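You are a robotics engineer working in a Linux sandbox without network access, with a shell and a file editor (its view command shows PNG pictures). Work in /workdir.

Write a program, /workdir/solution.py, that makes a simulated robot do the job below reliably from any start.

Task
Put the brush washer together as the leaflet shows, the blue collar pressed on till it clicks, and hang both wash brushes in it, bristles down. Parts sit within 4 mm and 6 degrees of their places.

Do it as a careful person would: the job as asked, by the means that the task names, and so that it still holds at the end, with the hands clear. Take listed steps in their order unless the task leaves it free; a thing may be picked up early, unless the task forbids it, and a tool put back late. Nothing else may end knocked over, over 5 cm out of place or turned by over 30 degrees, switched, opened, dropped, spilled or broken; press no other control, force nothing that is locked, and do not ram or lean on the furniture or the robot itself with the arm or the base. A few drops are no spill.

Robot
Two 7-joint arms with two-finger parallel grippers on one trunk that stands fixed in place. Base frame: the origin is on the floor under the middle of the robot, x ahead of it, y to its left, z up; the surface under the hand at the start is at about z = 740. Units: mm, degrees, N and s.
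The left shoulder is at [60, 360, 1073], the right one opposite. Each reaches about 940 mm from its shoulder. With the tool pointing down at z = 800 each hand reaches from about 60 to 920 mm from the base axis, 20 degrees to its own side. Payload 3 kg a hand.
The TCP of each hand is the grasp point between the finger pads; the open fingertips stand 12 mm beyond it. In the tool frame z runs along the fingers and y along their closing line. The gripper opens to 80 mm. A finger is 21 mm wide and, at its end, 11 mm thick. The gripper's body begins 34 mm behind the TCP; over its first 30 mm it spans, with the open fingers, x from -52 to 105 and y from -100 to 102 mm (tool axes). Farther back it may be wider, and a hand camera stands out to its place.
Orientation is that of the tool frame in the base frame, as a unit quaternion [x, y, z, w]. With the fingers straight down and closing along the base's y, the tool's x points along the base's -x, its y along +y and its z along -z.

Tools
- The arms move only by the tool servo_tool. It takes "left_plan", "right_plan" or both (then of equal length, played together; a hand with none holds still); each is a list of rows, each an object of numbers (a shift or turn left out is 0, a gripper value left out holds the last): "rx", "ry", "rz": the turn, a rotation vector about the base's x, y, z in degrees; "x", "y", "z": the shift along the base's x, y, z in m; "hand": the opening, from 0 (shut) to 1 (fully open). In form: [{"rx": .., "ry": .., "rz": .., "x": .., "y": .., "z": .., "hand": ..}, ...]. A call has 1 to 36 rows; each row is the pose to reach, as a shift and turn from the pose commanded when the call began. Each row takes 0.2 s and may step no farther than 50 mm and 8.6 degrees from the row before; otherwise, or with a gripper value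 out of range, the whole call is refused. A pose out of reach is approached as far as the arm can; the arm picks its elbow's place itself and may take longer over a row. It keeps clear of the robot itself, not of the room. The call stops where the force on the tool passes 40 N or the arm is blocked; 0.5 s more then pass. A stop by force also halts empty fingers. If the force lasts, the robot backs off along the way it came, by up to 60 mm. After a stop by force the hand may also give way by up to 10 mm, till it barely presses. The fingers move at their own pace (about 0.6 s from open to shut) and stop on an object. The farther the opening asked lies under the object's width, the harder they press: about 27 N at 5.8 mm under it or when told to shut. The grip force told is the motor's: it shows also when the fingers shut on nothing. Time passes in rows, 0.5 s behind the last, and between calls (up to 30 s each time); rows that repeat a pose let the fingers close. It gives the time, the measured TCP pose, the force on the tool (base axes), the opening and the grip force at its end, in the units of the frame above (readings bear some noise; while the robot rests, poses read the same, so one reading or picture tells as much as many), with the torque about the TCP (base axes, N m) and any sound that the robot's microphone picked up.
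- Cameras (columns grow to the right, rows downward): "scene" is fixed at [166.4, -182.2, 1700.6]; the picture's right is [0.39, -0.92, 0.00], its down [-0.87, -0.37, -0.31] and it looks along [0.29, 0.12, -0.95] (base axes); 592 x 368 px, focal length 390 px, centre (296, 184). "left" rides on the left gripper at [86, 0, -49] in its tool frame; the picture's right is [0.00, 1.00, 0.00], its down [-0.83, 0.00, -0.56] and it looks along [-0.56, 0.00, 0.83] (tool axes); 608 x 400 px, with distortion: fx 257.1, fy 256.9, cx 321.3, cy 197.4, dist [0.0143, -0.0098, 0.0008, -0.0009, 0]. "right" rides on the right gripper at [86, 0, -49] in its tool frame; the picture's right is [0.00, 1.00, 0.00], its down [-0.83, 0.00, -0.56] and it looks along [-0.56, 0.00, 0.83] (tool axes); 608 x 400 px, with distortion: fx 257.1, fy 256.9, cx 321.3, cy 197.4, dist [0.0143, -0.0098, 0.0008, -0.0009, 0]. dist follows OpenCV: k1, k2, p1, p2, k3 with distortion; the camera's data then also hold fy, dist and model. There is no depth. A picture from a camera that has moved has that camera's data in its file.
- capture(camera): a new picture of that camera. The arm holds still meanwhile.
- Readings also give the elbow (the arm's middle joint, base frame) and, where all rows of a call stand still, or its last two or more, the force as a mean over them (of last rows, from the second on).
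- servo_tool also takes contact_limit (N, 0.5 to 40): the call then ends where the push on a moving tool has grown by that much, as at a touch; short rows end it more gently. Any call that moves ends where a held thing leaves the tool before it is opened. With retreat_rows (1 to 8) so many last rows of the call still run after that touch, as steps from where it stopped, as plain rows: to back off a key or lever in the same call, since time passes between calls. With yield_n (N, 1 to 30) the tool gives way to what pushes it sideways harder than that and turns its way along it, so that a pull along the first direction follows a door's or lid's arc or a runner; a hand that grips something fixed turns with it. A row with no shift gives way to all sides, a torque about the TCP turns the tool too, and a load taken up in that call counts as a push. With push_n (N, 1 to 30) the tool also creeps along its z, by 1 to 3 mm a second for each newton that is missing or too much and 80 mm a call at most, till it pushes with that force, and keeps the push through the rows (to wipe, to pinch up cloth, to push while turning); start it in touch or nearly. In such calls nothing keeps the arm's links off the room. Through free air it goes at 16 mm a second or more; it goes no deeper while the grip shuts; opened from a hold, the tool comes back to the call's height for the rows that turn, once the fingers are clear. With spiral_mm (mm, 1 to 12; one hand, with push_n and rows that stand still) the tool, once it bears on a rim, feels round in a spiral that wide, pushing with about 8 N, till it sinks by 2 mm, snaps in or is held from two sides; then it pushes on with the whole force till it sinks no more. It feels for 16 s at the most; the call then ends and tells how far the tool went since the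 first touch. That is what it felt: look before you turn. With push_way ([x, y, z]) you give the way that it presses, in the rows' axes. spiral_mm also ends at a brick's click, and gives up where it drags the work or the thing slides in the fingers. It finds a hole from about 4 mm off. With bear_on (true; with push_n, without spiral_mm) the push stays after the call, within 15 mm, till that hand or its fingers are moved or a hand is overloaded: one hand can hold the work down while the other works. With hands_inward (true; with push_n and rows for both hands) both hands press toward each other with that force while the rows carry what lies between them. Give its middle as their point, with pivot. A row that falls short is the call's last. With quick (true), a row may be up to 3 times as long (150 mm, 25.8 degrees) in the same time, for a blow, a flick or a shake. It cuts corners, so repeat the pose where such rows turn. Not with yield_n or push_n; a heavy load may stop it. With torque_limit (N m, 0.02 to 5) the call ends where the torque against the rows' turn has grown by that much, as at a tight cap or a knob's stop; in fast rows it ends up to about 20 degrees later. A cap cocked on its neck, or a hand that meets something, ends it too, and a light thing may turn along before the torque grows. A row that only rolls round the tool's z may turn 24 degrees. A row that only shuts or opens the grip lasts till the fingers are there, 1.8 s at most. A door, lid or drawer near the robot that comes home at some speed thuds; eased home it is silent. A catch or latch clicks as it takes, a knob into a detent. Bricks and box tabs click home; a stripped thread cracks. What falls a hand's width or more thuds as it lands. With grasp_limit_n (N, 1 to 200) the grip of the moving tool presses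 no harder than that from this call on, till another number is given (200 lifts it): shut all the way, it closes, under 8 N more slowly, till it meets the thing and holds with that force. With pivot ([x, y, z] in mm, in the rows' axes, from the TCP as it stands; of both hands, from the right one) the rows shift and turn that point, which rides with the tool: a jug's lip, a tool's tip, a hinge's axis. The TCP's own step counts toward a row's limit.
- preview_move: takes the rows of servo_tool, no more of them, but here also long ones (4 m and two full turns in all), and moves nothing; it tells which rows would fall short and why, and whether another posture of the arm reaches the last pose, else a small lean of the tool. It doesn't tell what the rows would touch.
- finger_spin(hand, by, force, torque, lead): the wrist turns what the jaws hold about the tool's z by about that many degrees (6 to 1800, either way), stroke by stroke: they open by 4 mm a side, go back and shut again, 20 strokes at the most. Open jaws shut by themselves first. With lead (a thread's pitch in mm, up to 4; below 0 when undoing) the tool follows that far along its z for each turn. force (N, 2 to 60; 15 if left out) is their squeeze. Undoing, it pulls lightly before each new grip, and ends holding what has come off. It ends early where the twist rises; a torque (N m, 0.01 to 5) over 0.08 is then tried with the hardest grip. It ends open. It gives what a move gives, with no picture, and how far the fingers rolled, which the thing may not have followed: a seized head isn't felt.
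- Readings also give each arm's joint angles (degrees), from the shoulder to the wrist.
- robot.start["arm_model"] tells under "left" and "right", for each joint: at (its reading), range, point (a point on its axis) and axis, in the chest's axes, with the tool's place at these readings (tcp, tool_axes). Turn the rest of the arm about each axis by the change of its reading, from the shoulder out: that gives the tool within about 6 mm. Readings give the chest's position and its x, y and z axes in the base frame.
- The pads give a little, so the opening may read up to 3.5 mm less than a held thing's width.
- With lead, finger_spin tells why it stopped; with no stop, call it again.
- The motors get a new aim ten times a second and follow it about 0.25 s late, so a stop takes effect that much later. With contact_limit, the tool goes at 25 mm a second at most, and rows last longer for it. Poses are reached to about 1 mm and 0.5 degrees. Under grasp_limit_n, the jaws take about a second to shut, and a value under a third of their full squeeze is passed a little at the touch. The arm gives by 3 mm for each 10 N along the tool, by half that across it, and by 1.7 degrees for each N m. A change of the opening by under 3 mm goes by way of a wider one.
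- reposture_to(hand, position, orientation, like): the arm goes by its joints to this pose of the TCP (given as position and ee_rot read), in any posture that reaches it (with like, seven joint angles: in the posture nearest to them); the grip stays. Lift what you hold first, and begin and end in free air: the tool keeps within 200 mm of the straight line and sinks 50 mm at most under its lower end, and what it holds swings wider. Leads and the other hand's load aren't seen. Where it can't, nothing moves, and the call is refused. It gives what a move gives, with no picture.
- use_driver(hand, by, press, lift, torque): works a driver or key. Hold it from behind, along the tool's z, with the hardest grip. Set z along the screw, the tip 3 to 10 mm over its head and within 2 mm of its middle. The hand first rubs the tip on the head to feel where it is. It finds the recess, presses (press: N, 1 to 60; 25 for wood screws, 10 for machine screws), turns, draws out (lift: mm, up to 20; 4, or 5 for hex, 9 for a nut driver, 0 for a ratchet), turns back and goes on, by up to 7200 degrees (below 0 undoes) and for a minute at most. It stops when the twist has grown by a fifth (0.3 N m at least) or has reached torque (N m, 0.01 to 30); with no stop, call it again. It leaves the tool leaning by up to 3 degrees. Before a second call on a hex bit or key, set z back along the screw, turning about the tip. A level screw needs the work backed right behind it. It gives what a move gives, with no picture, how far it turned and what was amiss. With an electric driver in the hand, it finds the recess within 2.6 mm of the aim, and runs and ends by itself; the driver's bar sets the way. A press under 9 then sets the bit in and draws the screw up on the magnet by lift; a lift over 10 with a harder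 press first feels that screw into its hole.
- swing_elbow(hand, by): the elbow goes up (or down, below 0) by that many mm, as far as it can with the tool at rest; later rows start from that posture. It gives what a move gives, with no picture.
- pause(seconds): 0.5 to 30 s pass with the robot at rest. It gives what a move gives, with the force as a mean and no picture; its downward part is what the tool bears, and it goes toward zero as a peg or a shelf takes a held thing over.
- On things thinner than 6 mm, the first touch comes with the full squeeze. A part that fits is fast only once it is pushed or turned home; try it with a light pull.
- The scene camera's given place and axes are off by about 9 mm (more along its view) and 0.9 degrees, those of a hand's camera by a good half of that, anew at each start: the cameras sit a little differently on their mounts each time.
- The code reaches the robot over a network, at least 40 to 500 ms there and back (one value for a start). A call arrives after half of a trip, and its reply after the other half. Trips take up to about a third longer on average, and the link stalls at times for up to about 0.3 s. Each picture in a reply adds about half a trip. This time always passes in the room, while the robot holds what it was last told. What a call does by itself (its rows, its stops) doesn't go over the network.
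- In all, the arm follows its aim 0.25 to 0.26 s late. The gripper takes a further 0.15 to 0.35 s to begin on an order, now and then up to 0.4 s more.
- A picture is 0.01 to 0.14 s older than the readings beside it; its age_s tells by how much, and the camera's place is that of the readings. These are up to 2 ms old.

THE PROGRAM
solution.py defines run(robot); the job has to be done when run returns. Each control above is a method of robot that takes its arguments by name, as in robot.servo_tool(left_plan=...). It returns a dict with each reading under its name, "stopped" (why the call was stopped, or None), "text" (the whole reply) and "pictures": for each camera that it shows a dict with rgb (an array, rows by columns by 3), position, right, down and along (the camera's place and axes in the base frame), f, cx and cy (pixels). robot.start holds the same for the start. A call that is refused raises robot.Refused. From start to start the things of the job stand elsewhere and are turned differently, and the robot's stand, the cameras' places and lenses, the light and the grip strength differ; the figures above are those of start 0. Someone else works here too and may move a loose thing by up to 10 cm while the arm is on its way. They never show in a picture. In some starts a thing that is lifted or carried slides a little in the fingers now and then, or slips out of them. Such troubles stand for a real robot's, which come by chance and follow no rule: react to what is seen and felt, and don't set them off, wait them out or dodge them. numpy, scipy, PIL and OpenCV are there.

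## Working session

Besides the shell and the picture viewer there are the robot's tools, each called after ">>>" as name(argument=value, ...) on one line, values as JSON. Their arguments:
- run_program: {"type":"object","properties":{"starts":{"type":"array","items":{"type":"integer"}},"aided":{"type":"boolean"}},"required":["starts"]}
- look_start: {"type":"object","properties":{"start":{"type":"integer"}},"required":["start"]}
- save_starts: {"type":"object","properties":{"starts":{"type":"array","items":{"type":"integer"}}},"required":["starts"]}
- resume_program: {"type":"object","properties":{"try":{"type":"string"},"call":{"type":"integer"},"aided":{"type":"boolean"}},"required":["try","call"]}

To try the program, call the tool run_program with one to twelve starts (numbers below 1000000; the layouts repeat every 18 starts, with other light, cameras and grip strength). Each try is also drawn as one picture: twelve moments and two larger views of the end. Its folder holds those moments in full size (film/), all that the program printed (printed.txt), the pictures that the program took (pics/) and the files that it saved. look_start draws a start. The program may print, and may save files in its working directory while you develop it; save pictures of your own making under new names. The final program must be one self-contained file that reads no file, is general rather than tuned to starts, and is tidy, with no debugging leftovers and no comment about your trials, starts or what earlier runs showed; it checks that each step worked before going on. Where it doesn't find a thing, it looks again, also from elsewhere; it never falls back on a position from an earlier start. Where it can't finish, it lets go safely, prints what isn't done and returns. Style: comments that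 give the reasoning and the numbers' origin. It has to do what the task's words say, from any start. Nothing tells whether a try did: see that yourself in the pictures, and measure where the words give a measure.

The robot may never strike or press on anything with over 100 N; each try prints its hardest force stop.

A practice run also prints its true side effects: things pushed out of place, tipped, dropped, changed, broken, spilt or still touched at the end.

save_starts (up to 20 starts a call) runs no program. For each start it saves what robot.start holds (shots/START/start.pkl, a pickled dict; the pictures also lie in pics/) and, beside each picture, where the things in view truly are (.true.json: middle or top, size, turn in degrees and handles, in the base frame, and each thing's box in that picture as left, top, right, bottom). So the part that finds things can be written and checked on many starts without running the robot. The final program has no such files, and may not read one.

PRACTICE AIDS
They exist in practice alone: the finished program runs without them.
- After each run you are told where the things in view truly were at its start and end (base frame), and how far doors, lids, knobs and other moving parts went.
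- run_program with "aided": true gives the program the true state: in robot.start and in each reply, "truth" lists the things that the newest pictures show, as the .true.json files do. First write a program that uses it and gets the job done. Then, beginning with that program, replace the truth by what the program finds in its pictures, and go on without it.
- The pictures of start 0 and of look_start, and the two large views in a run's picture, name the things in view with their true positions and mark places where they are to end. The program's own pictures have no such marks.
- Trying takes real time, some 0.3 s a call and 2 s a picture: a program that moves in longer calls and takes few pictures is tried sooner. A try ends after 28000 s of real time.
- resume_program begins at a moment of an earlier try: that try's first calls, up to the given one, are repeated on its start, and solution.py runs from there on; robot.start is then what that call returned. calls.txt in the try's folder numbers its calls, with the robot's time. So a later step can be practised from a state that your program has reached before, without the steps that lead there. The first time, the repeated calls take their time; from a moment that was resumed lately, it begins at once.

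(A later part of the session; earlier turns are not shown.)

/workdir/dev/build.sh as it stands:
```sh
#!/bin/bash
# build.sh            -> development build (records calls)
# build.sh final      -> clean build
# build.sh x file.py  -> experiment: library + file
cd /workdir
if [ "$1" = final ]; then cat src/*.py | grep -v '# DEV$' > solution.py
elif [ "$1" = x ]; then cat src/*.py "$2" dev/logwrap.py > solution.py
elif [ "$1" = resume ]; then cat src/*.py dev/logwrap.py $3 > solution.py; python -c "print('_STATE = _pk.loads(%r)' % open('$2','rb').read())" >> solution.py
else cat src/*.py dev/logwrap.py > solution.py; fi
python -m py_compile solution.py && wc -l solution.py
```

```bash
cd /workdir; cat src/h_job.py
```

```text
# ------------------------------------------------- keeping track of the things

class Eyes:
    """Finds the things with the hand cameras and keeps their poses up to date."""

    def __init__(self, robot):
        self.room = Room()
        self.things, self.doubted = self.room.things, self.room.doubted
        self.arms = left, right = Arm(robot, 'left', self.room), Arm(robot, 'right', self.room)
        left.other, right.other = right, left
        self.fitted = []        # the parts that are in their places

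    def others(self, name):
        return [thing for thing in self.things.values() if thing.name != name]

    def gaze(self, arm, target, toward, dip, distance):
        """A picture of a point from about this side, or from as near to that as the arm can get."""
        options = list(itertools.product((0, 20, -20, 45, -45, 80, -80), (0, 12, -12), (0, 50, 110)))
        goals = [viewpoint(target, toward + a, dip + b, distance + c) for a, b, c in options]
        costs = [abs(a) / 15 + abs(b) / 10 + c / 60 for a, b, c in options]
        if apart(arm.other.T, goals[0])[0] < 420:
            arm.other.park()
        arm.go(goals, costs, margin=30, opening=80)
        return arm.look()

    def look_round(self, spot, sides):
        """Pictures of a spot from several sides, each a bearing, a dip and a distance, by an empty hand."""
        arm = min((arm for arm in self.arms if not arm.load), key=lambda arm: -arm.side * spot[1])
        views = []
        for side in sides:
            try:
                views.append(self.gaze(arm, spot, *side))
            except NoWay:
                continue
        return views

    def survey(self):
        """Finds board, leaflet and pot, calibrates both hand cameras on them, and then finds the parts."""
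        self.things.clear()
        views, level = [], TABLE + BOARD_THICK
        for x, out, z in ((430, 200, 1080), (380, 260, 1120), (520, 170, 1130)):
            for arm in sorted(self.arms, key=lambda arm: arm.side * arm.T[1, 3]):
                arm.go([shift(x, 30 + arm.side * out, z) @ DOWN], opening=80)
                views.append(arm.look())

            def best(name, area, floor):        # uncalibrated cameras disagree, so each view is searched alone
                return max((find(name, [view], [], area, [floor], count=2) for view in views), key=lambda r: r[1])

            board, board_score = best('board', ((330, -280), (820, 320)), level)
            if board_score > 0.5:
                middle = board.middle[:2]
                leaflet, leaflet_score = best('leaflet', (middle + (160, -220), middle + (340, 220)), TABLE)
                pot, pot_score = best('pot', (middle - (200, 280), middle + (200, 280)), level)
                if min(leaflet_score, pot_score) > 0.45:
                    break
        else:
            raise Setback('the board, the leaflet or the pot is not to be seen')
        pot, board = (lying(thing.name, shift(0, 0, level - thing.T[2, 3]) @ thing.T) for thing in (pot, board))
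        self.things.update(pot=pot, board=board, leaflet=leaflet)
        # A mount's error shows only as the hand turns, so the pot is viewed from well apart and at several slants.
        close, above = [], []
        for arm in self.arms:
            for toward, dip in ((-80, 35), (0, 40), (70, 65)):
                close.append(self.gaze(arm, pot.middle, arm.side * toward, dip, 230))
            above.append(self.gaze(arm, apply(board.T, (10, 170 * arm.side, 0)), 0, 80, 340))
        views = close + views[-2:] + above
        score = calibrate(pot, board, views)
        print('calibrated %.2f' % score, [offset(np.eye(4), a.mount.T) for a in self.arms], pot.T[:3, 3], board.T[:3, 3]) # DEV
        if score < 0.45:
            raise Setback('the pictures of the pot disagree')
        board.T = shift(0, 0, pot.T[2, 3] - board.T[2, 3]) @ board.T        # its rounded rim makes it seem lower
        self.things['leaflet'] = lying('leaflet', leaflet.T)
        refine(self.things['leaflet'], views, [pot], (8, 6, 4, 3, 2, 1.5))
        bench = board.middle[:2] - (230, 480), board.middle[:2] + (300, 480)
        for name in ('collar', 'hanger', 'yellow', 'green', 'sieve', 'post'):      # the plain ones last, by elimination
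            if not self.spot(name, views, bench):
                self.doubted.add(name)

    def spot(self, name, views, area):
        """Seeks a loose part in the pictures, and notes it if it is there."""
        level = self.things['board'].T[2, 3]
        floors = [level, level - BOARD_THICK] + [level + 8] * (name in ('post', 'yellow', 'green'))     # on its rests
        thing, score = find(name, views, self.others(name), area, floors)
        print('   spot', name, '%.2f' % score, thing and (thing.middle, thing.T[:3, 2])) # DEV
        if score > 0.5:
            self.things[name] = thing
        return score > 0.5

    def move_washer(self, T):
        """Gives the pot this pose, and takes what is in it along."""
        step = T @ inv(self.things['pot'].T)
        for name in ('pot', *self.fitted):
            self.things[name].T = step @ self.things[name].T

    def see_washer(self, views, slack=3):
        """Fits the pot anew, and tells how well it is borne out."""
        tried = []
        for reaches in ((2, 1.5, 1.5), (6, 4, 3, 2, 1.5)):      # the wide search may also lead a good pose astray
            pot = self.standing_pot(slack)
            fit([pot], views, self.room.parts(), reaches, cameras=0)
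            tried.append((support(pot, views, self.room.parts()), pot.T))
        score, T = max(tried, key=lambda row: row[0])
        if score > 0.4 or slack > 3:
            self.move_washer(T)
        return score

    def standing_pot(self, slack):
        """The pot to be fitted: it may slide and turn on the board, but neither rise nor tip."""
        return Thing('pot', self.things['pot'].T, (slack, slack, 0.01, 0.001, 0.001, slack))

    def spot_washer(self, views, area):
        """Seeks the pot, with what is in it, in the pictures."""
        before = self.things['pot'].T
        loose = [thing for thing in self.others('pot') if thing.name not in self.fitted]
        found = []
        for T in [before] + Chart('pot', views, loose, area).scan('pot', LIES['pot'][0], [before[2, 3]], 8):
            self.move_washer(T)
            self.see_washer(views, 10)
            found.append((self.see_washer(views), self.things['pot'].T))
        score, T = max(found, key=lambda row: row[0])
        print('   spot washer %.2f' % score, T[:3, 3]) # DEV
        self.move_washer(T if score > 0.5 else before)
        return score > 0.5

    def seek(self, name):
        """Looks for a thing that is not where it was thought to be: round there first, then all over the bench."""
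        board = self.things['board'].T
        last = self.things['pot'] if name == 'pot' else self.things.pop(name, None)
        spots = [] if last is None else [np.r_[last.middle[:2], TABLE + 20]]
        spots += [apply(board, (x, y, 0)) for x, y in ((0, 0), (-60, 230), (-60, -230), (150, 230), (150, -230))]
        for spot in spots:
            views = self.look_round(spot, ((-50, 55, 330), (50, 55, 330), (0, 80, 330)))
            area = spot[:2] - 260, spot[:2] + 260
            if views and (self.spot_washer(views, area) if name == 'pot' else self.spot(name, views, area)):
                self.doubted.discard(name)
                return
        raise Setback(f'the {name} is not to be found')

    def still_there(self, thing, view):
        """Fits a part in a new close view, and tells whether it lies where it did."""
        before = thing.T
        thing.expect((2, 2, 0.7, 1.5, 1.5, 2), shift(thing.middle))
        score = refine(thing, [view], self.others(thing.name))
        moved = np.linalg.norm(apply(thing.T, SKIN[thing.name]) - apply(before, SKIN[thing.name]), axis=1).max()
        print('   there', thing.name, '%.2f moved %.1f' % (score, moved), offset(before, thing.T)) # DEV
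        return score > 0.4 and moved < 5

    def see_held(self, arm):
        """Measures, with both cameras, how the part lies in the fingers and where its place is."""
        name, views = arm.load, [arm.look(), arm.other.look()]
        # The pads fix a part sideways; between them it may slide and swivel.
        part = self.things[name] = Thing(name, arm.T @ arm.hold, (4, 0.7, 4, 1.5, 8, 1.5), arm.T)
        everything = self.room.parts()
        slides = [(0, 0, 0, 0, swivel, 0) for swivel in (6, 13, 21, 30)]
        slides += [(x, 0, z, 0, 0, 0) for far in (5, 10, 16) for x, z in ((far, 0), (0, far), (far, far), (far, -far))]
        score = polish(part, views, everything, jostled(part, arm.T, slides), 0.6)
        pot_score = self.see_washer(views)
        if pot_score < 0.4:
            self.doubted.add('pot')
            raise Setback('the pot is not where it was')
        if score < 0.4:
            raise Setback(f'the {name} is not to be made out in the fingers')
        pot, bearer = self.standing_pot(3), Thing(BEARER[name], self.things[BEARER[name]].T, PLAY)
        fit([part, pot] + [bearer] * (bearer.name != 'pot'), views, everything, (3, 2, 1.5, 1.5))
        self.move_washer(pot.T)
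        if bearer.name != 'pot':
            self.things[bearer.name] = bearer
        print('   held', name, 'score %.2f pot %.2f' % (score, pot_score), 'slid', offset(arm.T, part.T @ inv(arm.hold)), 'off', offset(seat(name, self.things, part.T), part.T), np.array([support(t, [v], everything) for t in (part, bearer) for v in views])) # DEV
        arm.hold = inv(arm.T) @ part.T

    def in_place(self, name, views):
        """Fits a part where it should sit in the washer, and tells whether it does."""
        start = seat(name, self.things, self.things[name].T)
        part = Thing(name, start, (2, 2, 3, 3, 3, 3), shift(apply(start, MIDDLE[name])))
        score = polish(part, views, self.room.parts(), jostled(part, shift(part.middle), [
            (0, 0, 3, 0, 0, 0), (0, 0, 0, 4, 0, 0), (0, 0, 0, 0, 4, 0)]), 0.6)
        place = seat(name, self.things, part.T)
        off, askew = norm(part.middle - apply(place, MIDDLE[name])), apart(part.T, place)[1]
        print('   in place', name, '%.2f off %.1f askew %.1f' % (score, off, askew), offset(place, part.T), 'in pot', offset(self.things['pot'].T, part.T)[:3]) # DEV
        if score > 0.4:
            self.things[name] = part
        return score > 0.4 and off < 3.5 and askew < 5.5       # the task allows 4 mm and 6 degrees

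    def inspect(self, names):
        """Looks at the washer afresh from three sides, and tells which of these parts are not in their places."""
        spot = apply(self.things['pot'].T, (0, 0, 90))
        views = self.look_round(spot, ((-65, 35, 270), (65, 35, 270), (0, 60, 270)))
        if not views or self.see_washer(views) < 0.4:
            self.doubted.add('pot')
            raise Setback('the pot is not where it was')
        return [name for name in names if not self.in_place(name, views)]


# -------------------------------------------------------------------- the job

class Job(Eyes):
    TRIES = 8       # setbacks on one step before it is given up

    def __init__(self, robot):
        super().__init__(robot)
        self.failed_grips = []
        self.setbacks = Counter()

    # -- picking

    def pick(self, name):
        """Takes a part so that it can go into the washer. If it lies too awkwardly, it is first laid down elsewhere."""
        for detours in range(3):
            thing, (depth, _, fall) = self.things[name], HANDLING[name]
            plan = plan_pick(self.room, self.arms, thing, seats(name, self.things), depth, fall, self.failed_grips)
            if plan is None or (plan[0] > 11 and not detours):      # the usual plans cost 2 to 8
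                detour = plan_pick(self.room, self.arms, thing, free_spots(self.room, thing), 10, 6, self.failed_grips)
                if detour:
                    self.lay_down(self.take(thing, *detour[1:]))
                    self.seek(name)
                    continue
            if plan is None:
                break
            return self.take(thing, *plan[1:])
        self.doubted.add(name)
        raise Setback(f'no grip on the {name} leads to its place')

    def take(self, thing, arm, lie, grip):
        name, thing.T = thing.name, lie
        tool = lie @ grip.tool
        # Till the part is in the hand, any setback means that it is sought anew and this grip is thought less of.
        self.doubted.add(name)
        self.failed_grips.append(tool)
        arm.other.park()
        far = np.array(stand_offs(self.room, name, tool, grip.width))
        arm.go([[withdrawn(tool, d), tool, shift(0, 0, 60) @ tool] for d in far], far / 25, 10, opening_for(grip.width))
        # It is looked at from close by, and again between the fingers, as someone may have moved it meanwhile.
        for _ in range(2):
            if not self.still_there(thing, arm.look()):
                raise Setback(f'the {name} is not where it was')
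            tool = thing.T @ grip.tool
            if max(apart(arm.T, tool)) > 1.5 and arm.line(tool, contact_limit=6):
                raise Setback(f'the hand touched something on its way to the {name}')
        arm.grip(0)
        print('   gap', arm.gap, 'miss', offset(tool, arm.T), arm.force) # DEV
        if not -4.5 < arm.gap - grip.width < 3:     # the pads give by up to 3.5 mm
            raise Setback(f'the fingers did not close on the {name} as they should')
        self.doubted.discard(name)
        self.failed_grips.pop()
        hold = inv(arm.T) @ thing.T
        # Closing centres the part between the pads.
        arm.load, arm.hold, arm.width = name, shift(0, -apply(hold, (0, 0, grip.tool[2, 3]))[1], 0) @ hold, grip.width
        arm.line(shift(0, 0, 60) @ arm.T, step=18)
        return arm

    def let_go(self, arm):
        """Opens the fingers a little and draws them back."""
        self.things[arm.load].T, arm.load = arm.T @ arm.hold, None
        arm.grip(min(80, arm.width + 12))
        arm.line(withdrawn(arm.T, 50), contact_limit=10)

    def lay_down(self, arm):
        """Puts the held part on a free spot of the board."""
        thing = self.things[arm.load]
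        thing.T = arm.T @ arm.hold
        ways, tight = landings(self.room, arm.load, arm.hold, arm.width, free_spots(self.room, thing, arm.T), 10, 6)
        arm.other.park()
        lowest = ways[arm.go(ways, tight, margin=8), 1]
        arm.line(shift(0, 0, -1) @ lowest, contact_limit=4)
        self.doubted.add(thing.name)
        self.let_go(arm)

    # -- placing

    def post_watcher(self, arm, place):
        """Sends the other hand to look from the side at where the part goes in."""
        name = arm.load
        mouth = place[:3, 3] + HANDLING[name].depth * Z
        points = mouth + np.array([(0, 0, 0), (0, 0, 10), (0, 0, -15), (0, 0, 25), (0, 0, 50)])
        body = arm.body(arm.q)[0]
        blockers = np.vstack([carried(hand_balls(arm.gap), [arm.T, shift(0, 0, -30) @ arm.T]).reshape(-1, 4), body[-9:]])
        if name == 'post':      # the pot may stand in front of its socket
            blockers = np.vstack([blockers, [(*apply(self.things['pot'].T, (0, 0, z)), 46) for z in (30, 50)]])
        own_sight = unit((mouth - (arm.T @ MOUNT)[:3, 3]) * (1, 1, 0))
        poses, costs = watch_poses(mouth, points, blockers, own_sight)
        # The working hand will go lower yet, and then back; the watcher must stay clear of all that.
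        seated = place @ inv(arm.hold)
        swept = carried(hand_balls(80), [arm.T, between(arm.T, seated, 0.5), seated, withdrawn(seated, 55)]).reshape(-1, 4)
        swept = np.vstack([swept[::2], body[-9:]])
        order = np.argsort(costs)
        poses, costs = np.array(poses)[order], costs[order]
        costs[spacing(carried(hand_balls(80)[::2], poses), swept) < APART + 10 * min(self.setbacks[name], 4)] = np.inf
        try:
            i = arm.other.go(poses, costs, opening=80)
            print('   watcher cost %.1f' % costs[i], (poses[i] @ MOUNT)[:3, 3] - mouth, 'own', own_sight, arm.other.q) # DEV
            return True # DEV
        except NoWay:       # the working hand's own camera has to do
            arm.other.park()

    def aim(self, arm, height):
        """The tool's pose for the part to be so high over its place."""
        return shift(0, 0, height) @ seat(arm.load, self.things, arm.T @ arm.hold) @ inv(arm.hold)

    def height(self, arm):
        return apply(arm.T @ arm.hold, (0, 0, 0))[2] - seat(arm.load, self.things, arm.T @ arm.hold)[2, 3]

    def tell(self, arm, what): # DEV
        print('  ', what, 'h %.1f' % self.height(arm), 'off', offset(self.aim(arm, self.height(arm)) @ arm.hold, arm.T @ arm.hold), 'F', arm.force, 'tq', arm.torque, 'gap', arm.gap, _extra(arm)) # DEV

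    def bring(self, arm):
        """Carries the part over its place and measures it there. Tells how far short of its place the hand must stop."""
        name, (depth, _, fall) = arm.load, HANDLING[arm.load]
        for _ in range(3):
            places, planned = seats(name, self.things), arm.hold
            ways, tight = landings(self.room, name, arm.hold, arm.width, places, depth, fall)
            arm.other.park()
            i = arm.go(ways, tight, margin=8)
            self.post_watcher(arm, places[i])
            self.see_held(arm)
            # If it has slid in the fingers, the hand may no longer fit where it was planned to go.
            way, tight = landings(self.room, name, arm.hold, arm.width,
                                  np.array([seat(name, self.things, arm.T @ arm.hold)]), depth, fall)
            if np.isfinite(tight[0]) and apart(planned, arm.hold)[1] < 10:
                return way[0, 1, 2, 3] - self.aim(arm, 0)[2, 3]
        raise NoWay(f'the {name} does not keep its place in the fingers')

    def align(self, arm):
        """Brings the part to just above where it goes in, correcting by sight."""
        depth = HANDLING[arm.load].depth
        arm.line(self.aim(arm, depth + 7), contact_limit=6)
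        for _ in range(3):
            self.see_held(arm)
            goal = self.aim(arm, depth + 3)
            far = norm((goal @ arm.hold - arm.T @ arm.hold)[:2, 3])
            arm.line(goal, contact_limit=6)
            if far < 0.8:       # the arm does not land more exactly than that
                break
        self.tell(arm, 'hover') # DEV

    def insert(self, arm, short):
        """Lowers the part into its place and presses it home, till the cameras show it there."""
        name, (depth, press, _) = arm.load, HANDLING[arm.load]
        arm.heard.clear()
        for attempt in range(3):
            self.align(arm)
            arm.line(self.aim(arm, short or -3), contact_limit=5)
            self.tell(arm, 'lowered') # DEV
            if self.height(arm) > depth - 3:        # it stands on the rim of its hole
                if not attempt:
                    continue
                arm.play([arm.T] * 3, push_n=10, push_way=[0, 0, -1], spiral_mm=3)
                self.tell(arm, 'spiral') # DEV
                arm.play([shift(0, 0, up) @ arm.T for up in (3, 5, 5)])     # takes back the push
                arm.play(paced([arm.T, shift(0, 0, short - 3 - self.height(arm)) @ arm.T], 10), contact_limit=5)
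                self.tell(arm, 'after spiral') # DEV
            clicked = name != 'collar' or 'snap' in arm.heard
            if press and self.height(arm) < depth - 3 and (self.height(arm) > 1 or not clicked):
                arm.press(press, max(0, self.height(arm)))
                self.tell(arm, 'pressed') # DEV
            self.see_held(arm)
            if self.height(arm) < short + {'collar': 1.2, 'hanger': 8}.get(name, 4) or 'snap' in arm.heard and name == 'collar':
                return
            arm.line(shift(0, 0, depth + 5 - self.height(arm)) @ arm.T, contact_limit=10)
        raise Setback(f'the {name} does not go in')

    def install(self, name):
        arm = next((arm for arm in self.arms if arm.load), None) or self.pick(name)
        try:
            short = self.bring(arm)
        except NoWay:       # not with this grip
            self.lay_down(arm)
            raise
        _checkpoint(self) # DEV
        self.insert(arm, short if short > 1 else 0)
        self.doubted.add(name)
        self.let_go(arm)
        views = [arm.look(), arm.other.look()]
        self.see_washer(views)
        if not self.in_place(name, views) and self.inspect([name]):
            raise Setback(f'the {name} did not stay in its place')
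        self.doubted.discard(name)
        self.fitted.append(name)

    # -- going on after a setback

    def back_off(self):
        """Takes the hands out from among the things, the way they came in."""
        for arm in self.arms:
            if arm.load:
                near = norm((self.aim(arm, 0) - arm.T)[:2, 3]) < 30
                rise = HANDLING[arm.load].depth + 35 - self.height(arm) if near else 25 - arm.clearance(arm.q)[0]
                if rise > 5:
                    arm.line(shift(0, 0, rise) @ arm.T, contact_limit=15)
                continue
            if THINNEST < arm.gap < 70 and arm.squeeze > 5:
                arm.grip(min(80, arm.gap + 14))
            if self.room.clearance(carried(arm.tool_balls(), [arm.T]))[0] < 25:
                arm.line(withdrawn(arm.T, 55), contact_limit=15)

    def step(self, name):
        """Does one step of the job: the survey, fitting a part, or the last look at the whole."""
        if name == 'survey':
            self.survey()
            return
        for thing in sorted(self.doubted, key=lambda thing: thing != 'pot'):
            if thing in ('pot', name):
                self.seek(thing)
        if name in ORDER:
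            self.install(name)
            return
        for arm in self.arms:
            arm.park()
        amiss = self.inspect(ORDER)
        if amiss:
            raise Setback(f'not in place: {", ".join(amiss)}')

    def do(self):
        """Works through the steps, and tells which are left undone."""
        steps = ['survey', *ORDER, 'last look']
        if self.things: steps = [s for s in steps[1:] if s not in self.fitted] # DEV
        while steps and self.setbacks[steps[0]] < self.TRIES:
            try:
                if self.setbacks[steps[0]]:
                    self.back_off()
                _checkpoint(self) # DEV
                self.step(steps[0])
                steps.pop(0)
            except Setback as setback:
                print(f'{steps[0]}: {setback}')
                _setback(self) # DEV
                self.setbacks[steps[0]] += 1
        return steps

    def leave(self):
        """Puts down what is still held and takes both hands clear, as far as that can be done."""
        for action in (self.back_off, *(functools.partial(self.clear_hand, arm) for arm in 2 * self.arms)):
            try:
                action()
            except Setback as setback:
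                print(setback)

    def clear_hand(self, arm):
        if arm.load:
            try:
                self.lay_down(arm)
            except NoWay:       # then it goes straight down, till it rests on whatever is there
                arm.line(shift(0, 0, TABLE - part_balls(arm.load, arm.T @ arm.hold)[:, 2].min()) @ arm.T, contact_limit=4)
                self.let_go(arm)
        arm.park()


def run(robot):
    job = Job(robot)
    _restore(job) # DEV
    try:
        undone = job.do()
    finally:
        job.leave()
    print(f'Not done: {", ".join(undone)}.' if undone else 'The brush washer is put together, with both brushes in it.')
```

```bash
cd /workdir/dev; cat logwrap.py ed.py lg.py pic.py st.py x_stop.py t4.py fake.py
```

```text
# ---- development only: record all calls for replay
import pickle as _pk, time as _tm, traceback as _tb
np.set_printoptions(suppress=True, linewidth=170, precision=2)
_run = run
class _Rec:
    def __init__(s, r):
        s._r = r; s.start = dict(_STATE['start'], **r.start) if _STATE else r.start; s.Refused = r.Refused; s.log = [('start', {}, s._slim(s.start))]
    def _slim(s, d):
        d = dict(d)
        if d.get('pictures'):
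            d['pictures'] = {k: dict(p, rgb=cv2.imencode('.png', np.asarray(p['rgb'], np.uint8))[1]) for k, p in d['pictures'].items()}
        return d
    def __getattr__(s, n):
        def f(**kw):
            try: d = getattr(s._r, n)(**kw)
            except s.Refused as e:
                s.log.append((n, kw, {'refused': str(e)})); print('   [refused]', n, str(e)[:200]); raise
            s.log.append((n, kw, s._slim(d))); return d
        return f
def run(robot):
    r = _Rec(robot); globals()['_R'] = r; t = _tm.time()
    try: _run(r)
    finally:
        _pk.dump(r.log, open('calls.pkl', 'wb')); print('calls', len(r.log), 'pictures', sum(l[0] == 'capture' for l in r.log), 'real %.0f cpu %.0f' % (_tm.time() - t, _tm.process_time()))
_STATE = None
def _checkpoint(job):
    n = len(_R.log) - 1 + (_STATE or {}).get('n', 0)
    print('-- call', n, 'clock', job.arms[0].reply.get('clock'), 'cpu %.0f' % _tm.process_time(), job.fitted)
    _pk.dump(dict(n=n, things={k: t.T for k, t in job.things.items()}, mounts=[a.mount.T for a in job.arms], fitted=list(job.fitted), doubted=set(job.doubted), loads=[(a.load, a.hold, a.width) for a in job.arms],
                  start={k: v for k, v in _R.start.items() if k != 'pictures'}), open('state_%d.pkl' % n, 'wb'))
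def _setback(job):
    print('!! setback at call', len(_R.log) - 1, [(a.hand, a.load, a.gap, a.T[:3, 3]) for a in job.arms], job.doubted)
    globals()['_N'] = globals().get('_N', 0) + 1
    if _N > _MAXN: job.TRIES = 0
_MAXN = 10
def _restore(job):
    if _STATE:
        job.things.update({k: lying(k, T) for k, T in _STATE['things'].items()}); job.fitted += _STATE['fitted']; job.doubted.update(_STATE.get('doubted', ()))
        for a, T, l in zip(job.arms, _STATE['mounts'], _STATE['loads']): a.mount.T = T; a.load, a.hold, a.width = l
def _extra(arm):
    return {k: (v[:150] if isinstance(v, str) else v) for k, v in arm.reply.items() if k not in ('text', 'pictures', 'clock', 'truth', 'stopped', 'stops so far') and not k.startswith(('left_', 'right_', 'chest')) and 'allow' not in k}
def sub(f,a,b,n=1):
    f='/workdir/src/'+f if '/' not in f else f
    s=open(f).read(); assert s.count(a)>=1,(f,a); assert n==0 or s.count(a)==1,('many',f,a); open(f,'w').write(s.replace(a,b))
from off import *
log=load(sys.argv[1]); a,b=int(sys.argv[2]),int(sys.argv[3])
for i,(n,kw,d) in list(enumerate(log))[a:b+1]:
    h=kw.get('hand') or kw.get('camera') or ('left' if 'left_plan' in kw else 'right')
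    print(i,n,h,{k:(len(v) if k.endswith('plan') else v) for k,v in kw.items() if k not in('position','orientation','like','hand','camera')},d.get('clock'),d.get(h+'_position'),'F',d.get(h+'_force'),'tq',d.get(h+'_torque'),'gap',d.get(h+'_finger_gap'),(d.get('stopped') or '')[:150],{k[:40]:str(v)[:100] for k,v in d.items() if k not in ('text','pictures','clock','stopped','taken','truth') and not k.startswith(('left_','right_','chest','stopped')) and 'allow' not in k} or '')
# pic.py run scale cols call[:x,y,w,h] ...  -> dev/v.png
from off import *
log=load(sys.argv[1]); s=float(sys.argv[2]); cols=int(sys.argv[3]); ims=[]
for a in sys.argv[4:]:
    i,*c=a.split(':'); d=log[int(i)][2]; im=list(d['pictures'].values())[0]['rgb'][::-1,::-1,::-1]
    if c: x,y,w,h=map(int,c[0].split(',')); im=im[y:y+h,x:x+w]
    im=cv2.resize(im,None,fx=s,fy=s,interpolation=cv2.INTER_CUBIC if s>1 else cv2.INTER_AREA); cv2.putText(im,i,(4,16),0,0.55,(0,0,255),2); ims.append(im)
H=max(i.shape[0] for i in ims); W=max(i.shape[1] for i in ims)
ims=[cv2.copyMakeBorder(i,0,H-i.shape[0],0,W-i.shape[1],0) for i in ims]
while len(ims)%cols: ims.append(np.zeros_like(ims[0]))
cv2.imwrite('/workdir/dev/v.png',np.vstack([np.hstack(ims[i:i+cols]) for i in range(0,len(ims),cols)]))
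from off import *
from fake import Fake
def job_of(f,start):
    S=pickle.load(open(f,'rb')); job=Job(Fake(start))
    job.things.update({k: lying(k, T) for k, T in S['things'].items()}); job.fitted+=S['fitted']
    for a, T, l in zip(job.arms, S['mounts'], S['loads']): a.mount.T = T; a.load, a.hold, a.width = l
    return job
def view_at(log,job,i):
    st=next(log[k][2] for k in range(i,-1,-1) if 'left_position' in log[k][2]); h=log[i][1]['camera']
    for a in job.arms: a.read(st)
    return View(log[i][2]['pictures'][h],h,job.arms[h=='right'].mount,{a.hand:a.T for a in job.arms},{a.hand:a.gap for a in job.arms})
_MAXN = 0
Job.leave = lambda self: None
# planner dry run on the truth of all layouts
from off import *
from fake import Fake
def truth_of(s):
    T={}
    for f in glob.glob(f'/workdir/shots/{s}/**/*.true.json',recursive=True):
        for t in json.load(open(f))['things']: T[t['name']]=t
    return T
import builtins,os,off
off._DBG=bool(os.environ.get('N'))
_p=builtins.print
def print(*a,**k):
    if not str(a[0]).startswith('   '): _p(*a,**k)
import off; off.print=print
for s in map(int,sys.argv[1:]):
    r=Fake(s); job=Job(r); T=truth_of(s); th=job.things; out='start %d:'%s; t0=time.time()
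    b=T[NAMES['board']]; B=shift(*b['centre'][:2],751)@turn(Z,(b['yaw']+45)%90-45); th['board']=lying('board',B)
    l=T.get(NAMES['leaflet']); th['leaflet']=lying('leaflet',shift(*l['centre'][:2],740)@turn(Z,(l['yaw']+45)%90-45)@shift(-96,0,0) if l else B@shift(232,0,-10.7))
    p=T[NAMES['pot']]; th['pot']=lying('pot',shift(*p['centre'][:2],751)@turn(Z,p['yaw'])@shift(-11.5,0,0))
    for n,z in(('sieve',42.5),('collar',12.6)):
        k=T.get(NAMES[n],dict(centre=apply(B,(0,300,z)))); th[n]=lying(n,shift(*k['centre'][:2],max(k['centre'][2]-z,740)))
    k=T.get(NAMES['hanger'],dict(centre=apply(B,(100,-300,2)),yaw=0)); th['hanger']=lying('hanger',shift(k['centre'])@turn(Z,k['yaw'])@shift(40.3,0,-12.8))
    th['post']=lying('post',B@shift(110,5,13)@turn(Z,90)@turn(Y,90)@shift(0,0,-65.5))
    for n,y in(('yellow',-131),('green',-196)): th[n]=lying(n,B@shift(45.5,y,14.3)@turn(Z,180)@turn(Y,90))
    for a in job.arms: a.park()
    for n in ORDER:
      if os.environ.get('N') and n not in os.environ['N']:
        if ORDER.index(n)<ORDER.index(os.environ['N'].split(',')[0]): th[n].T=seats(n,th)[0]
        continue
      for rep in range(2):
        H=HANDLING[n]
        try:
            st='plan'; places=seats(n,th); d,f=H.depth,H.fall; plan=plan_pick(job.room,job.arms,th[n],places,d,f); sh=plan is None or (plan[0]>11 and not rep)
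            if sh:
                out+=' SHIFT(%s)'%(plan and round(plan[0])); places=free_spots(job.room,th[n]); d,f=10,5; plan=plan_pick(job.room,job.arms,th[n],places,d,f)
                if plan is None: raise Setback('no grip')
            c,arm,th[n].T,grip=plan
            arm.other.park(); tool=th[n].T@grip.tool; st='approach'; g0=job.room.clearance(carried(hand_balls(opening_for(grip.width)),[tool]),skip=[n])[0]
            far=np.array(stand_offs(job.room,n,tool,grip.width)); arm.go([[withdrawn(tool, d), tool, shift(0, 0, 60) @ tool] for d in far], far/25, 10, opening_for(grip.width))
            arm.line(tool); arm.grip(grip.width); arm.load,arm.hold,arm.width=n,inv(grip.tool),grip.width; arm.line(shift(0,0,60)@tool); st='carry'
            ways,tight=landings(job.room,n,arm.hold,grip.width,places,d,f); i=arm.go(ways,tight,margin=8); st='watch'
            if not sh and not job.post_watcher(arm,places[i]): out+=' NOWATCH'
            arm.line(ways[i,1]); out+=' %s %s %.1f z%d/%d g%.0f/%.0f |'%(n[:3],arm.hand[0],c,grip.tool[2,3],angle(grip.tool[:3,2],-Z),g0,4/tight[i])
            th[n].T=places[i]; arm.load=None; arm.grip(min(80,grip.width+12)); arm.line(withdrawn(arm.T,50))
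            if not sh: break
        except Setback as e:
            out+=' FAILED %s %s %s |'%(n,st,e); th[n].T=seats(n,th)[0]
            for a in job.arms: a.load=None
            break
    _p(out,'%.0fs'%(time.time()-t0),flush=True)
# kinematic stand-in for quick checks of the planner
from off import *
class Fake:
    class Refused(Exception): pass
    def __init__(s,n):
        s.start=pickle.load(open(f'/workdir/shots/{n}/start.pkl','rb')); s.d=dict(s.start); s.rows=0
        s.ch={h:Chain(s.start['arm_model'][h],pose(np.array(s.start['chest axes']).T,s.start['chest position'])) for h in('left','right')}
    def pause(s,seconds): return dict(s.d)
    def servo_tool(s,left_plan=None,right_plan=None,**kw):
        h='left' if left_plan else 'right'; T0=pose(Rotation.from_quat(s.d[h+'_ee_rot']).as_matrix(),s.d[h+'_position']); q=np.array(s.d[h+'_joint angles']); P=T0
        for r in left_plan or right_plan:
            T=pose(Rotation.from_rotvec([r['rx'],r['ry'],r['rz']],degrees=True).as_matrix()@T0[:3,:3],T0[:3,3]+1000*np.array([r['x'],r['y'],r['z']]))
            d,a=apart(T,P); assert d<=50 and a<=8.6,(d,a); P=T; s.rows+=1
            q=s.ch[h].solve([T],[q],relax=False)[0][0]
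            if 'hand' in r: s.d[h+'_finger_gap']=r['hand']*80
        T=s.ch[h].forward(q)[0][0]
        s.d.update({h+'_position':T[:3,3],h+'_ee_rot':Rotation.from_matrix(T[:3,:3]).as_quat(),h+'_joint angles':q}); return dict(s.d)
    def reposture_to(s,hand,position,orientation,like):
        s.d.update({hand+'_position':position,hand+'_ee_rot':orientation,hand+'_joint angles':like}); return dict(s.d)
    def capture(s,camera): return s.start
if __name__=='__main__':
    r=Fake(int(sys.argv[1])); exec(open('/workdir/dev/x_survey.py').read()); _pk=pickle
    r.log=[(0,0,{'truth':json.load(open(f))['things']}) for f in glob.glob(f'/workdir/shots/{sys.argv[1]}/**/*.true.json',recursive=True)]
    t=time.time(); run(r); print(time.time()-t,r.rows)
```

```bash
cd /workdir; dev/build.sh
```

```text
1774 solution.py
```

>>> run_program(starts=[8])

```text
start 8: the program crashed; ended at 386 s after 173 calls; force stops 0; side effects: none; picture: runs/014_start8/film.png
truly, at the start (base frame, mm): washer pot middle [501.0, 44.0, 789.0], turned -75.0 degrees; scrub sieve middle [326.0, -33.0, 785.0], turned -16.0 degrees; square post middle [615.0, 30.0, 764.0], turned -65.0 degrees; brush hanger middle [678.0, 89.0, 762.0], turned 127.0 degrees; green wash brush middle [460.0, -175.0, 765.0], turned -89.0 degrees; yellow wash brush middle [459.0, -110.0, 765.0], turned -89.0 degrees; splash collar middle [425.0, 246.0, 763.0], turned -127.0 degrees; brush washer board middle [505.0, 22.0, 753.0], turned -89.0 degrees; brush washer leaflet middle [851.0, 80.0, 873.0], turned -91.0 degrees
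truly, at the end (base frame, mm): washer pot middle [501.0, 44.0, 789.0], turned -75.0 degrees; scrub sieve middle [498.0, 55.0, 805.0], turned -34.0 degrees; square post middle [513.0, -3.0, 831.0], turned 105.0 degrees; brush hanger middle [503.0, 36.0, 886.0], turned -75.0 degrees; green wash brush middle [460.0, -175.0, 765.0], turned -89.0 degrees; yellow wash brush middle [459.0, -110.0, 765.0], turned -89.0 degrees; splash collar middle [498.0, 55.0, 832.0], turned -141.0 degrees
e
   spot washer 0.00 [nan nan nan]
   spot washer 0.00 [nan nan nan]
   spot washer 0.00 [nan nan nan]
hanger: the pot is not to be found
!! setback at call 172 [('left', None, 80.2, array([ 319.4,  439.4, 1090.5])), ('right', None, 79.7, array([ 609.6, -205.1,  990.8]))] {'pot', 'hanger'}
-- call 172 clock 368.2 cpu 105 ['sieve', 'collar', 'post']
  r = _umath_linalg.det(a, signature=signature)
calls 174 pictures 75 real 521 cpu 106
Traceback (most recent call last):
  File "solution.py", line 1755, in run
    try: _run(r)
         ~~~~^^^
  File "solution.py", line 1728, in run
    undone = job.do()
  File "solution.py", line 1698, in do
    self.step(steps[0])
    ~~~~~~~~~^^^^^^^^^^
  File "solution.py", line 1679, in step
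    self.seek(thing)
    ~~~~~~~~~^^^^^^^
  File "solution.py", line 1409, in seek
    views = self.look_round(spot, ((-50, 55, 330), (50, 55, 330), (0, 80, 330)))
  File "solution.py", line 1309, in look_round
    views.append(self.gaze(arm, spot, *side))
                 ~~~~~~~~~^^^^^^^^^^^^^^^^^^
  File "solution.py", line 1298, in gaze
    if apart(arm.other.T, goals[0])[0] < 420:
       ~~~~~^^^^^^^^^^^^^^^^^^^^^^^
  File "solution.py", line 817, in apart
    return norm(A[:3, 3] - B[:3, 3]), norm(rotvec(A @ inv(B)))
                                           ~~~~~~^^^^^^^^^^^^
  File "solution.py", line 55, in rotvec
    return Rotation.from_matrix(R[:3, :3]).as_rotvec(degrees=True)
           ~~~~~~~~~~~~~~~~~~~~^^^^^^^^^^^
  File "scipy/spatial/transform/_rotation.pyx", line 1159, in scipy.spatial.transform._rotation.Rotation.from_matrix
numpy.linalg.LinAlgError: SVD did not converge
```

```bash
cd /workdir; cut -c1-260 runs/014_start8/printed.txt | head -120
```

```text
-- call 0 clock 0.0 cpu 1 []
      follow right [ 53.  10. -14. 138.  45.  23. -80.] [ 28.   9.  10. 139.  37.  20. -76.] (1.5074286932987524, 0.4001059030239832) None
      follow right [ 66.  11. -15. 134. -21.  27.  70.] [ 39.  11.  12. 133. -30.  29.  76.] (0.9272569565570268, 0.12202707551765753) None
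calibrated 0.71 [array([ 5.13, -0.19,  6.81, -0.18, -0.1 ,  0.89]), array([-2.62,  2.05, -0.62,  0.03,  0.07,  0.69])] [497.41  55.52 750.93] [504.26  21.38 749.8 ]
   spot collar 0.85 (array([424.64, 246.02, 762.47]), array([0., 0., 1.]))
   spot hanger 0.76 (array([675.93,  88.81, 754.43]), array([0.23, 0.  , 0.97]))
   spot yellow 0.76 (array([ 441.52, -110.66,  765.14]), array([-1.  , -0.02,  0.  ]))
   spot green 0.74 (array([ 443.12, -175.7 ,  765.12]), array([-1.  , -0.02,  0.  ]))
   spot sieve 0.75 (array([332.79, -35.15, 755.97]), array([-0.26,  0.08,  0.96]))
   spot post 0.66 (array([614.12,  29.2 , 763.52]), array([-0.03,  1.  ,  0.01]))
-- call 24 clock 34.3 cpu 39 []
   plan sieve right cost 2.4 grip at [ 0.  0. 77.] along [ 0.  0. -1.] x [-0. -1.  0.]
   there sieve 0.87 moved 0.4 [-0.29 -0.02 -0.13  0.07 -0.05  0.02]
   there sieve 0.87 moved 0.3 [-0.04 -0.13  0.08  0.07 -0.02  0.02]
   gap 11.8 miss [-0.05 -0.33 -0.18 -0.13  0.01 -0.1 ] [ 0.05 -0.13  0.13]
   watcher cost 2.8 [240.89 139.08 112.38] own [ 0.25  0.97 -0.  ] [  25.1   37.7  -16.2   82.7   30.6   89.1 -148.5]
   held sieve score 0.71 pot 0.73 slid [ 0.38  0.95 -0.12 -0.03  0.26  0.  ] off [  0.98  -0.11 104.4   -0.32  -0.2   -0.  ] [0.75 0.63 0.71 0.7 ]
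-- call 34 clock 107.7 cpu 49 []
   held sieve score 0.78 pot 0.73 slid [-0.76 -0.11  0.05  0.05  0.14 -0.  ] off [-1.03 -0.06 71.76 -0.37  0.26  0.  ] [0.8  0.74 0.71 0.72]
   held sieve score 0.78 pot 0.70 slid [-0.07 -0.32 -0.24 -0.06 -0.01  0.01] off [ 0.64  0.26 68.09  0.06 -0.28  0.  ] [0.81 0.75 0.73 0.7 ]
   hover h 67.8 off [-0.32 -0.1   0.    0.15  0.22 -0.  ] F [-0.05 -0.13 -0.54] tq [-0.04  0.02 -0.03] gap 11.8 {}
   lowered h 0.8 off [ 0.62 -0.15  0.   -0.03 -0.21 -0.  ] F [ 0.6  1.  -0.1] tq [ 0.03 -0.03 -0.02] gap 11.8 {'stopped in row 6 (right hand)': "the force on the tool changed by as much as was asked; the commanded pose now lies on the row's line, as far along 
   held sieve score 0.62 pot 0.69 slid [ 0.23  0.24  0.22 -0.24  0.17 -0.01] off [ 0.03 -0.63  0.57 -0.2   0.03  0.  ] [0.65 0.32 0.72 0.7 ]
   in place sieve 0.62 off 1.4 askew 0.1 [ 0.29 -0.61  1.2  -0.14 -0.03 -0.  ] in pot [ 0.67 -0.05 12.7 ]
-- call 48 clock 107.7 cpu 51 ['sieve']
   plan collar right cost 3.0 grip at [ 0.  0. 25.] along [ 0.  0. -1.] x [ 0.17 -0.98  0.  ]
   there collar 0.78 moved 0.9 [-0.69 -0.2   0.39 -0.1  -0.19  0.  ]
   there collar 0.71 moved 0.4 [0.11 0.2  0.13 0.18 0.19 0.  ]
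   gap 56.0 miss [ 0.1  -0.49 -0.41  0.35  0.11  0.03] [ 0.02 -0.09 -0.08]
   watcher cost 2.3 [240.89 139.08 112.38] own [ 0.1  1.  -0. ] [  21.7   37.7  -11.7   82.1   28.1   88.7 -146.9]
   held collar score 0.75 pot 0.74 slid [ 0.36  0.51  7.62  0.34 -0.17 -0.  ] off [-0.16  0.12 40.44  0.26 -0.61  0.  ] [0.71 0.77 0.73 0.71]
-- call 59 clock 155.6 cpu 62 ['sieve']
   held collar score 0.80 pot 0.73 slid [ 0.12  0.43 -0.07 -0.05  0.25  0.01] off [-0.05 -0.2  15.12  0.15 -0.15  0.  ] [0.77 0.8  0.73 0.64]
   hover h 10.5 off [-0.41 -0.53  0.   -0.22  0.35  0.  ] F [ 0.04  0.2  -0.16] tq [-0.01  0.02  0.04] gap 56.0 {}
      heard snap
   lowered h -0.1 off [-0.21 -0.17  0.   -0.14  0.04  0.  ] F [ 0.5 -0.1 -3.2] tq [ 0.04 -0.02 -0.01] gap 56.0 {'heard': 'snap', 'stopped in row 4 (right hand)': "the force on the tool changed by as much as was asked; the commanded pose now lies on the row's l
   held collar score 0.80 pot 0.70 slid [-0.14  0.1   0.01 -0.08 -0.19  0.01] off [-0.08  0.09 -0.09  0.03  0.15 -0.  ] [0.77 0.83 0.73 0.67]
   in place collar 0.76 off 0.2 askew 0.2 [-0.17  0.02 -0.04 -0.18  0.07  0.  ] in pot [-0.1  -0.13 68.26]
-- call 70 clock 155.6 cpu 63 ['sieve', 'collar']
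   plan post right cost 5.2 grip at [ -5.   0. 120.] along [ 0.84  0.   -0.54] x [-0.54  0.   -0.84]
   there post 0.62 moved 0.9 [ 0.46  0.18 -0.43  0.38 -0.23 -0.  ]
   there post 0.60 moved 1.3 [-0.4   0.37  0.85 -0.05  0.51 -0.  ]
   gap 9.1 miss [ 1.05 -0.17 -0.03 -0.31 -0.48 -0.09] [-0.14  0.02  0.42]
      follow right [ -14.   18.   41.  126.   65.   50. -129.] [  18.   15.    7.  125.   73.   58. -132.] (0.6700597319156454, 0.21538773980783005) None
   watcher cost 2.1 [196.69 196.69 112.38] own [-0.25  0.97 -0.  ] [  22.    33.7   -9.3   93.7   34.5   75.5 -136.7]
   held post score 0.79 pot 0.64 slid [ 0.98 -0.26 -0.29 -0.57  0.02  0.89] off [-0.05  2.7  73.58  1.11 -0.11 -0.43] [0.6  0.86 0.   0.65]
-- call 83 clock 209.4 cpu 73 ['sieve', 'collar']
   held post score 0.75 pot 0.66 slid [ 1.51  0.06  1.64  0.04  0.01 -0.07] off [-0.03 -0.28 38.58 -0.03  0.14 -0.07] [0.6  0.8  0.61 0.64]
   hover h 36.8 off [ 0.92 -1.2   0.   -0.42 -0.35 -0.15] F [ 0.15  0.27 -0.25] tq [0.01 0.01 0.  ] gap 9.1 {}
   lowered h 33.1 off [ 0.93 -0.86  0.   -0.34 -0.29 -0.11] F [0.3 0.  0.3] tq [-0.03 -0.02  0.02] gap 9.1 {'stopped in row 2 (right hand)': "the force on the tool changed by as much as was asked; the commanded pose now lies on the row's line, as far along as 
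   held post score 0.76 pot 0.64 slid [-0.15  0.14 -0.14 -0.03  0.05  0.03] off [-0.14 -0.19 40.98  0.01  0.2  -0.12] [0.64 0.8  0.6  0.61]
   hover h 36.7 off [ 0.16  1.2  -0.    0.48 -0.08 -0.02] F [ 0.23 -0.03 -0.26] tq [-0.03  0.03  0.01] gap 9.1 {}
   lowered h -0.4 off [-0.11  0.43 -0.    0.34 -0.07 -0.1 ] F [-1.42  0.61  6.98] tq [-0.03  0.04  0.  ] gap 9.1 {'stopped in row 6 (right hand)': "the force on the tool changed by as much as was asked; the commanded pose now lies on the row's line, as far alo
   held post score 0.81 pot 0.60 slid [ 0.26  0.82 -0.15  0.4  -0.27 -0.63] off [-0.01 -0.41 -0.51 -0.4  -0.34  0.43] [0.8  0.8  0.52 0.55]
   in place post 0.80 off 0.4 askew 0.3 [-0.03 -0.4   0.42 -0.3  -0.02  0.01] in pot [61.08  0.39 13.93]
-- call 99 clock 209.4 cpu 75 ['sieve', 'collar', 'post']
   plan hanger left cost 2.8 grip at [ 0.  0. 25.] along [ 0.  0. -1.] x [-0. -1.  0.]
      follow right [-54. -48.  12. 156.   9.  71. -50.] [-26. -48. -13. 156. -10.  71. -32.] (0.9433981132055977, 0.2806902870643305) None
   there hanger 0.84 moved 1.9 [ 0.68 -0.01  0.98  0.19  0.36  0.44]
   there hanger 0.86 moved 1.5 [-0.05 -0.85  0.94  0.12 -0.65 -0.66]
   gap 18.1 miss [-0.4  -0.66 -0.23  0.06  0.11 -0.1 ] [-0.02  0.21 -0.19]
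      follow left [ 78.  17. -41. 119.  15.  49.  43.] [ 30.  13.   9. 119.  -3.  48.  56.] (0.893573150879502, 0.2110973551980661) None
   watcher cost 3.3 [-139.08 -240.89  112.38] own [ 0.97  0.25 -0.  ] [ 24.4 -17.5 -11.3 152.6  57.   49.8 -60.6]
   held hanger score 0.72 pot 0.65 slid [-0.58  0.17  1.17 -0.49  0.38 -0.12] off [-0.39  0.24 61.47 -0.21  0.83  0.02] [0.8  0.79 0.78 0.78]
-- call 113 clock 254.8 cpu 81 ['sieve', 'collar', 'post']
   held hanger score 0.72 pot 0.63 slid [ 0.06 -0.19 -0.37 -0.08 -0.01 -0.1 ] off [ 0.6  -0.36 28.22  0.42 -0.11  0.11] [0.78 0.73 0.81 0.76]
   hover h 25.2 off [-0.07 -0.1  -0.   -0.    0.17  0.11] F [-0.24  0.13 -0.28] tq [-0.04 -0.02  0.03] gap 18.1 {}
   lowered h 0.1 off [ 0.28  0.42  0.    0.02 -0.52  0.11] F [-0.2  0.1  1. ] tq [-0.02  0.02  0.  ] gap 18.1 {'stopped in row 5 (left hand)': "the force on the tool changed by as much as was asked; the commanded pose now lies on the row's line, as far along a
   held hanger score 0.69 pot 0.54 slid [-0.47  0.48  0.58 -0.16 -0.09 -0.13] off [-3.46  3.33 -6.21  0.03 -0.36  1.16] [0.78 0.65 0.14 0.59]
   in place hanger 0.50 off 10.3 askew 3.6 [-3.45  2.97 -6.92  0.38 -3.61 -0.17] in pot [ 85.04  -2.35 145.18]
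hanger: the pot is not where it was
!! setback at call 131 [('left', None, 80.2, array([ 446.4,   57.9, 1036.7])), ('right', None, 79.7, array([ 289.6, -560.3, 1089. ]))] {'pot', 'hanger'}
-- call 131 clock 291.7 cpu 87 ['sieve', 'collar', 'post']
solution.py:40: RuntimeWarning: overflow encountered in matmul
  return pose(T[:3, :3].T, -T[:3, :3].T @ T[:3, 3])
solution.py:97: RuntimeWarning: invalid value encountered in multiply
  a, b = (sight * self.n1).sum(1), (sight * self.n2).sum(1)
solution.py:137: RuntimeWarning: invalid value encountered in multiply
  cosine = (r - nz * (eye[2] - z) / nr) / far
solution.py:137: RuntimeWarning: invalid value encountered in divide
  cosine = (r - nz * (eye[2] - z) / nr) / far
solution.py:143: RuntimeWarning: invalid value encountered in multiply
  front1, front2 = nr1 * radial + nz1 * up > 0, nr2 * radial + nz2 * up > 0
solution.py:143: RuntimeWarning: invalid value encountered in add
  front1, front2 = nr1 * radial + nz1 * up > 0, nr2 * radial + nz2 * up > 0
solution.py:21: RuntimeWarning: invalid value encountered in divide
  return v / (np.linalg.norm(v, axis=-1, keepdims=True) + 1e-12)
solution.py:1368: RuntimeWarning: invalid value encountered in matmul
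  step = T @ inv(self.things['pot'].T)
solution.py:1370: RuntimeWarning: overflow encountered in matmul
  self.things[name].T = step @ self.things[name].T
   spot washer 0.10 [496.38  56.37 750.92]
      follow left [ 17.  11.  32. 122.  -9.  49. 104.] [ 43.   9.   5. 122.  -2.  49.  99.] (0.5763805913397712, 0.24155838280479522) None
solution.py:605: RuntimeWarning: invalid value encountered in divide
  return total / len(points)
   spot washer 0.00 [nan nan nan]
   spot washer 0.00 [nan nan nan]
      follow right [ -7. -24.  44. 153.  22.  47.  69.] [ 26. -18.   9. 154.   3.  44.  83.] (1.5136071397521613, 0.3411804656341151) None
   spot washer 0.00 [nan nan nan]
   spot washer 0.00 [nan nan nan]
   spot washer 0.00 [nan nan nan]
hanger: the pot is not to be found
!! setback at call 172 [('left', None, 80.2, array([ 319.4,  439.4, 1090.5])), ('right', None, 79.7, array([ 609.6, -205.1,  990.8]))] {'pot', 'hanger'}
-- call 172 clock 368.2 cpu 105 ['sieve', 'collar', 'post']
numpy/linalg/_linalg.py:2431: RuntimeWarning: invalid value encountered in det
  r = _umath_linalg.det(a, signature=signature)
calls 174 pictures 75 real 521 cpu 106
Traceback (most recent call last):
  File "solution.py", line 1755, in run
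    try: _run(r)
         ~~~~^^^
  File "solution.py", line 1728, in run
    undone = job.do()
  File "solution.py", line 1698, in do
    self.step(steps[0])
    ~~~~~~~~~^^^^^^^^^^
```

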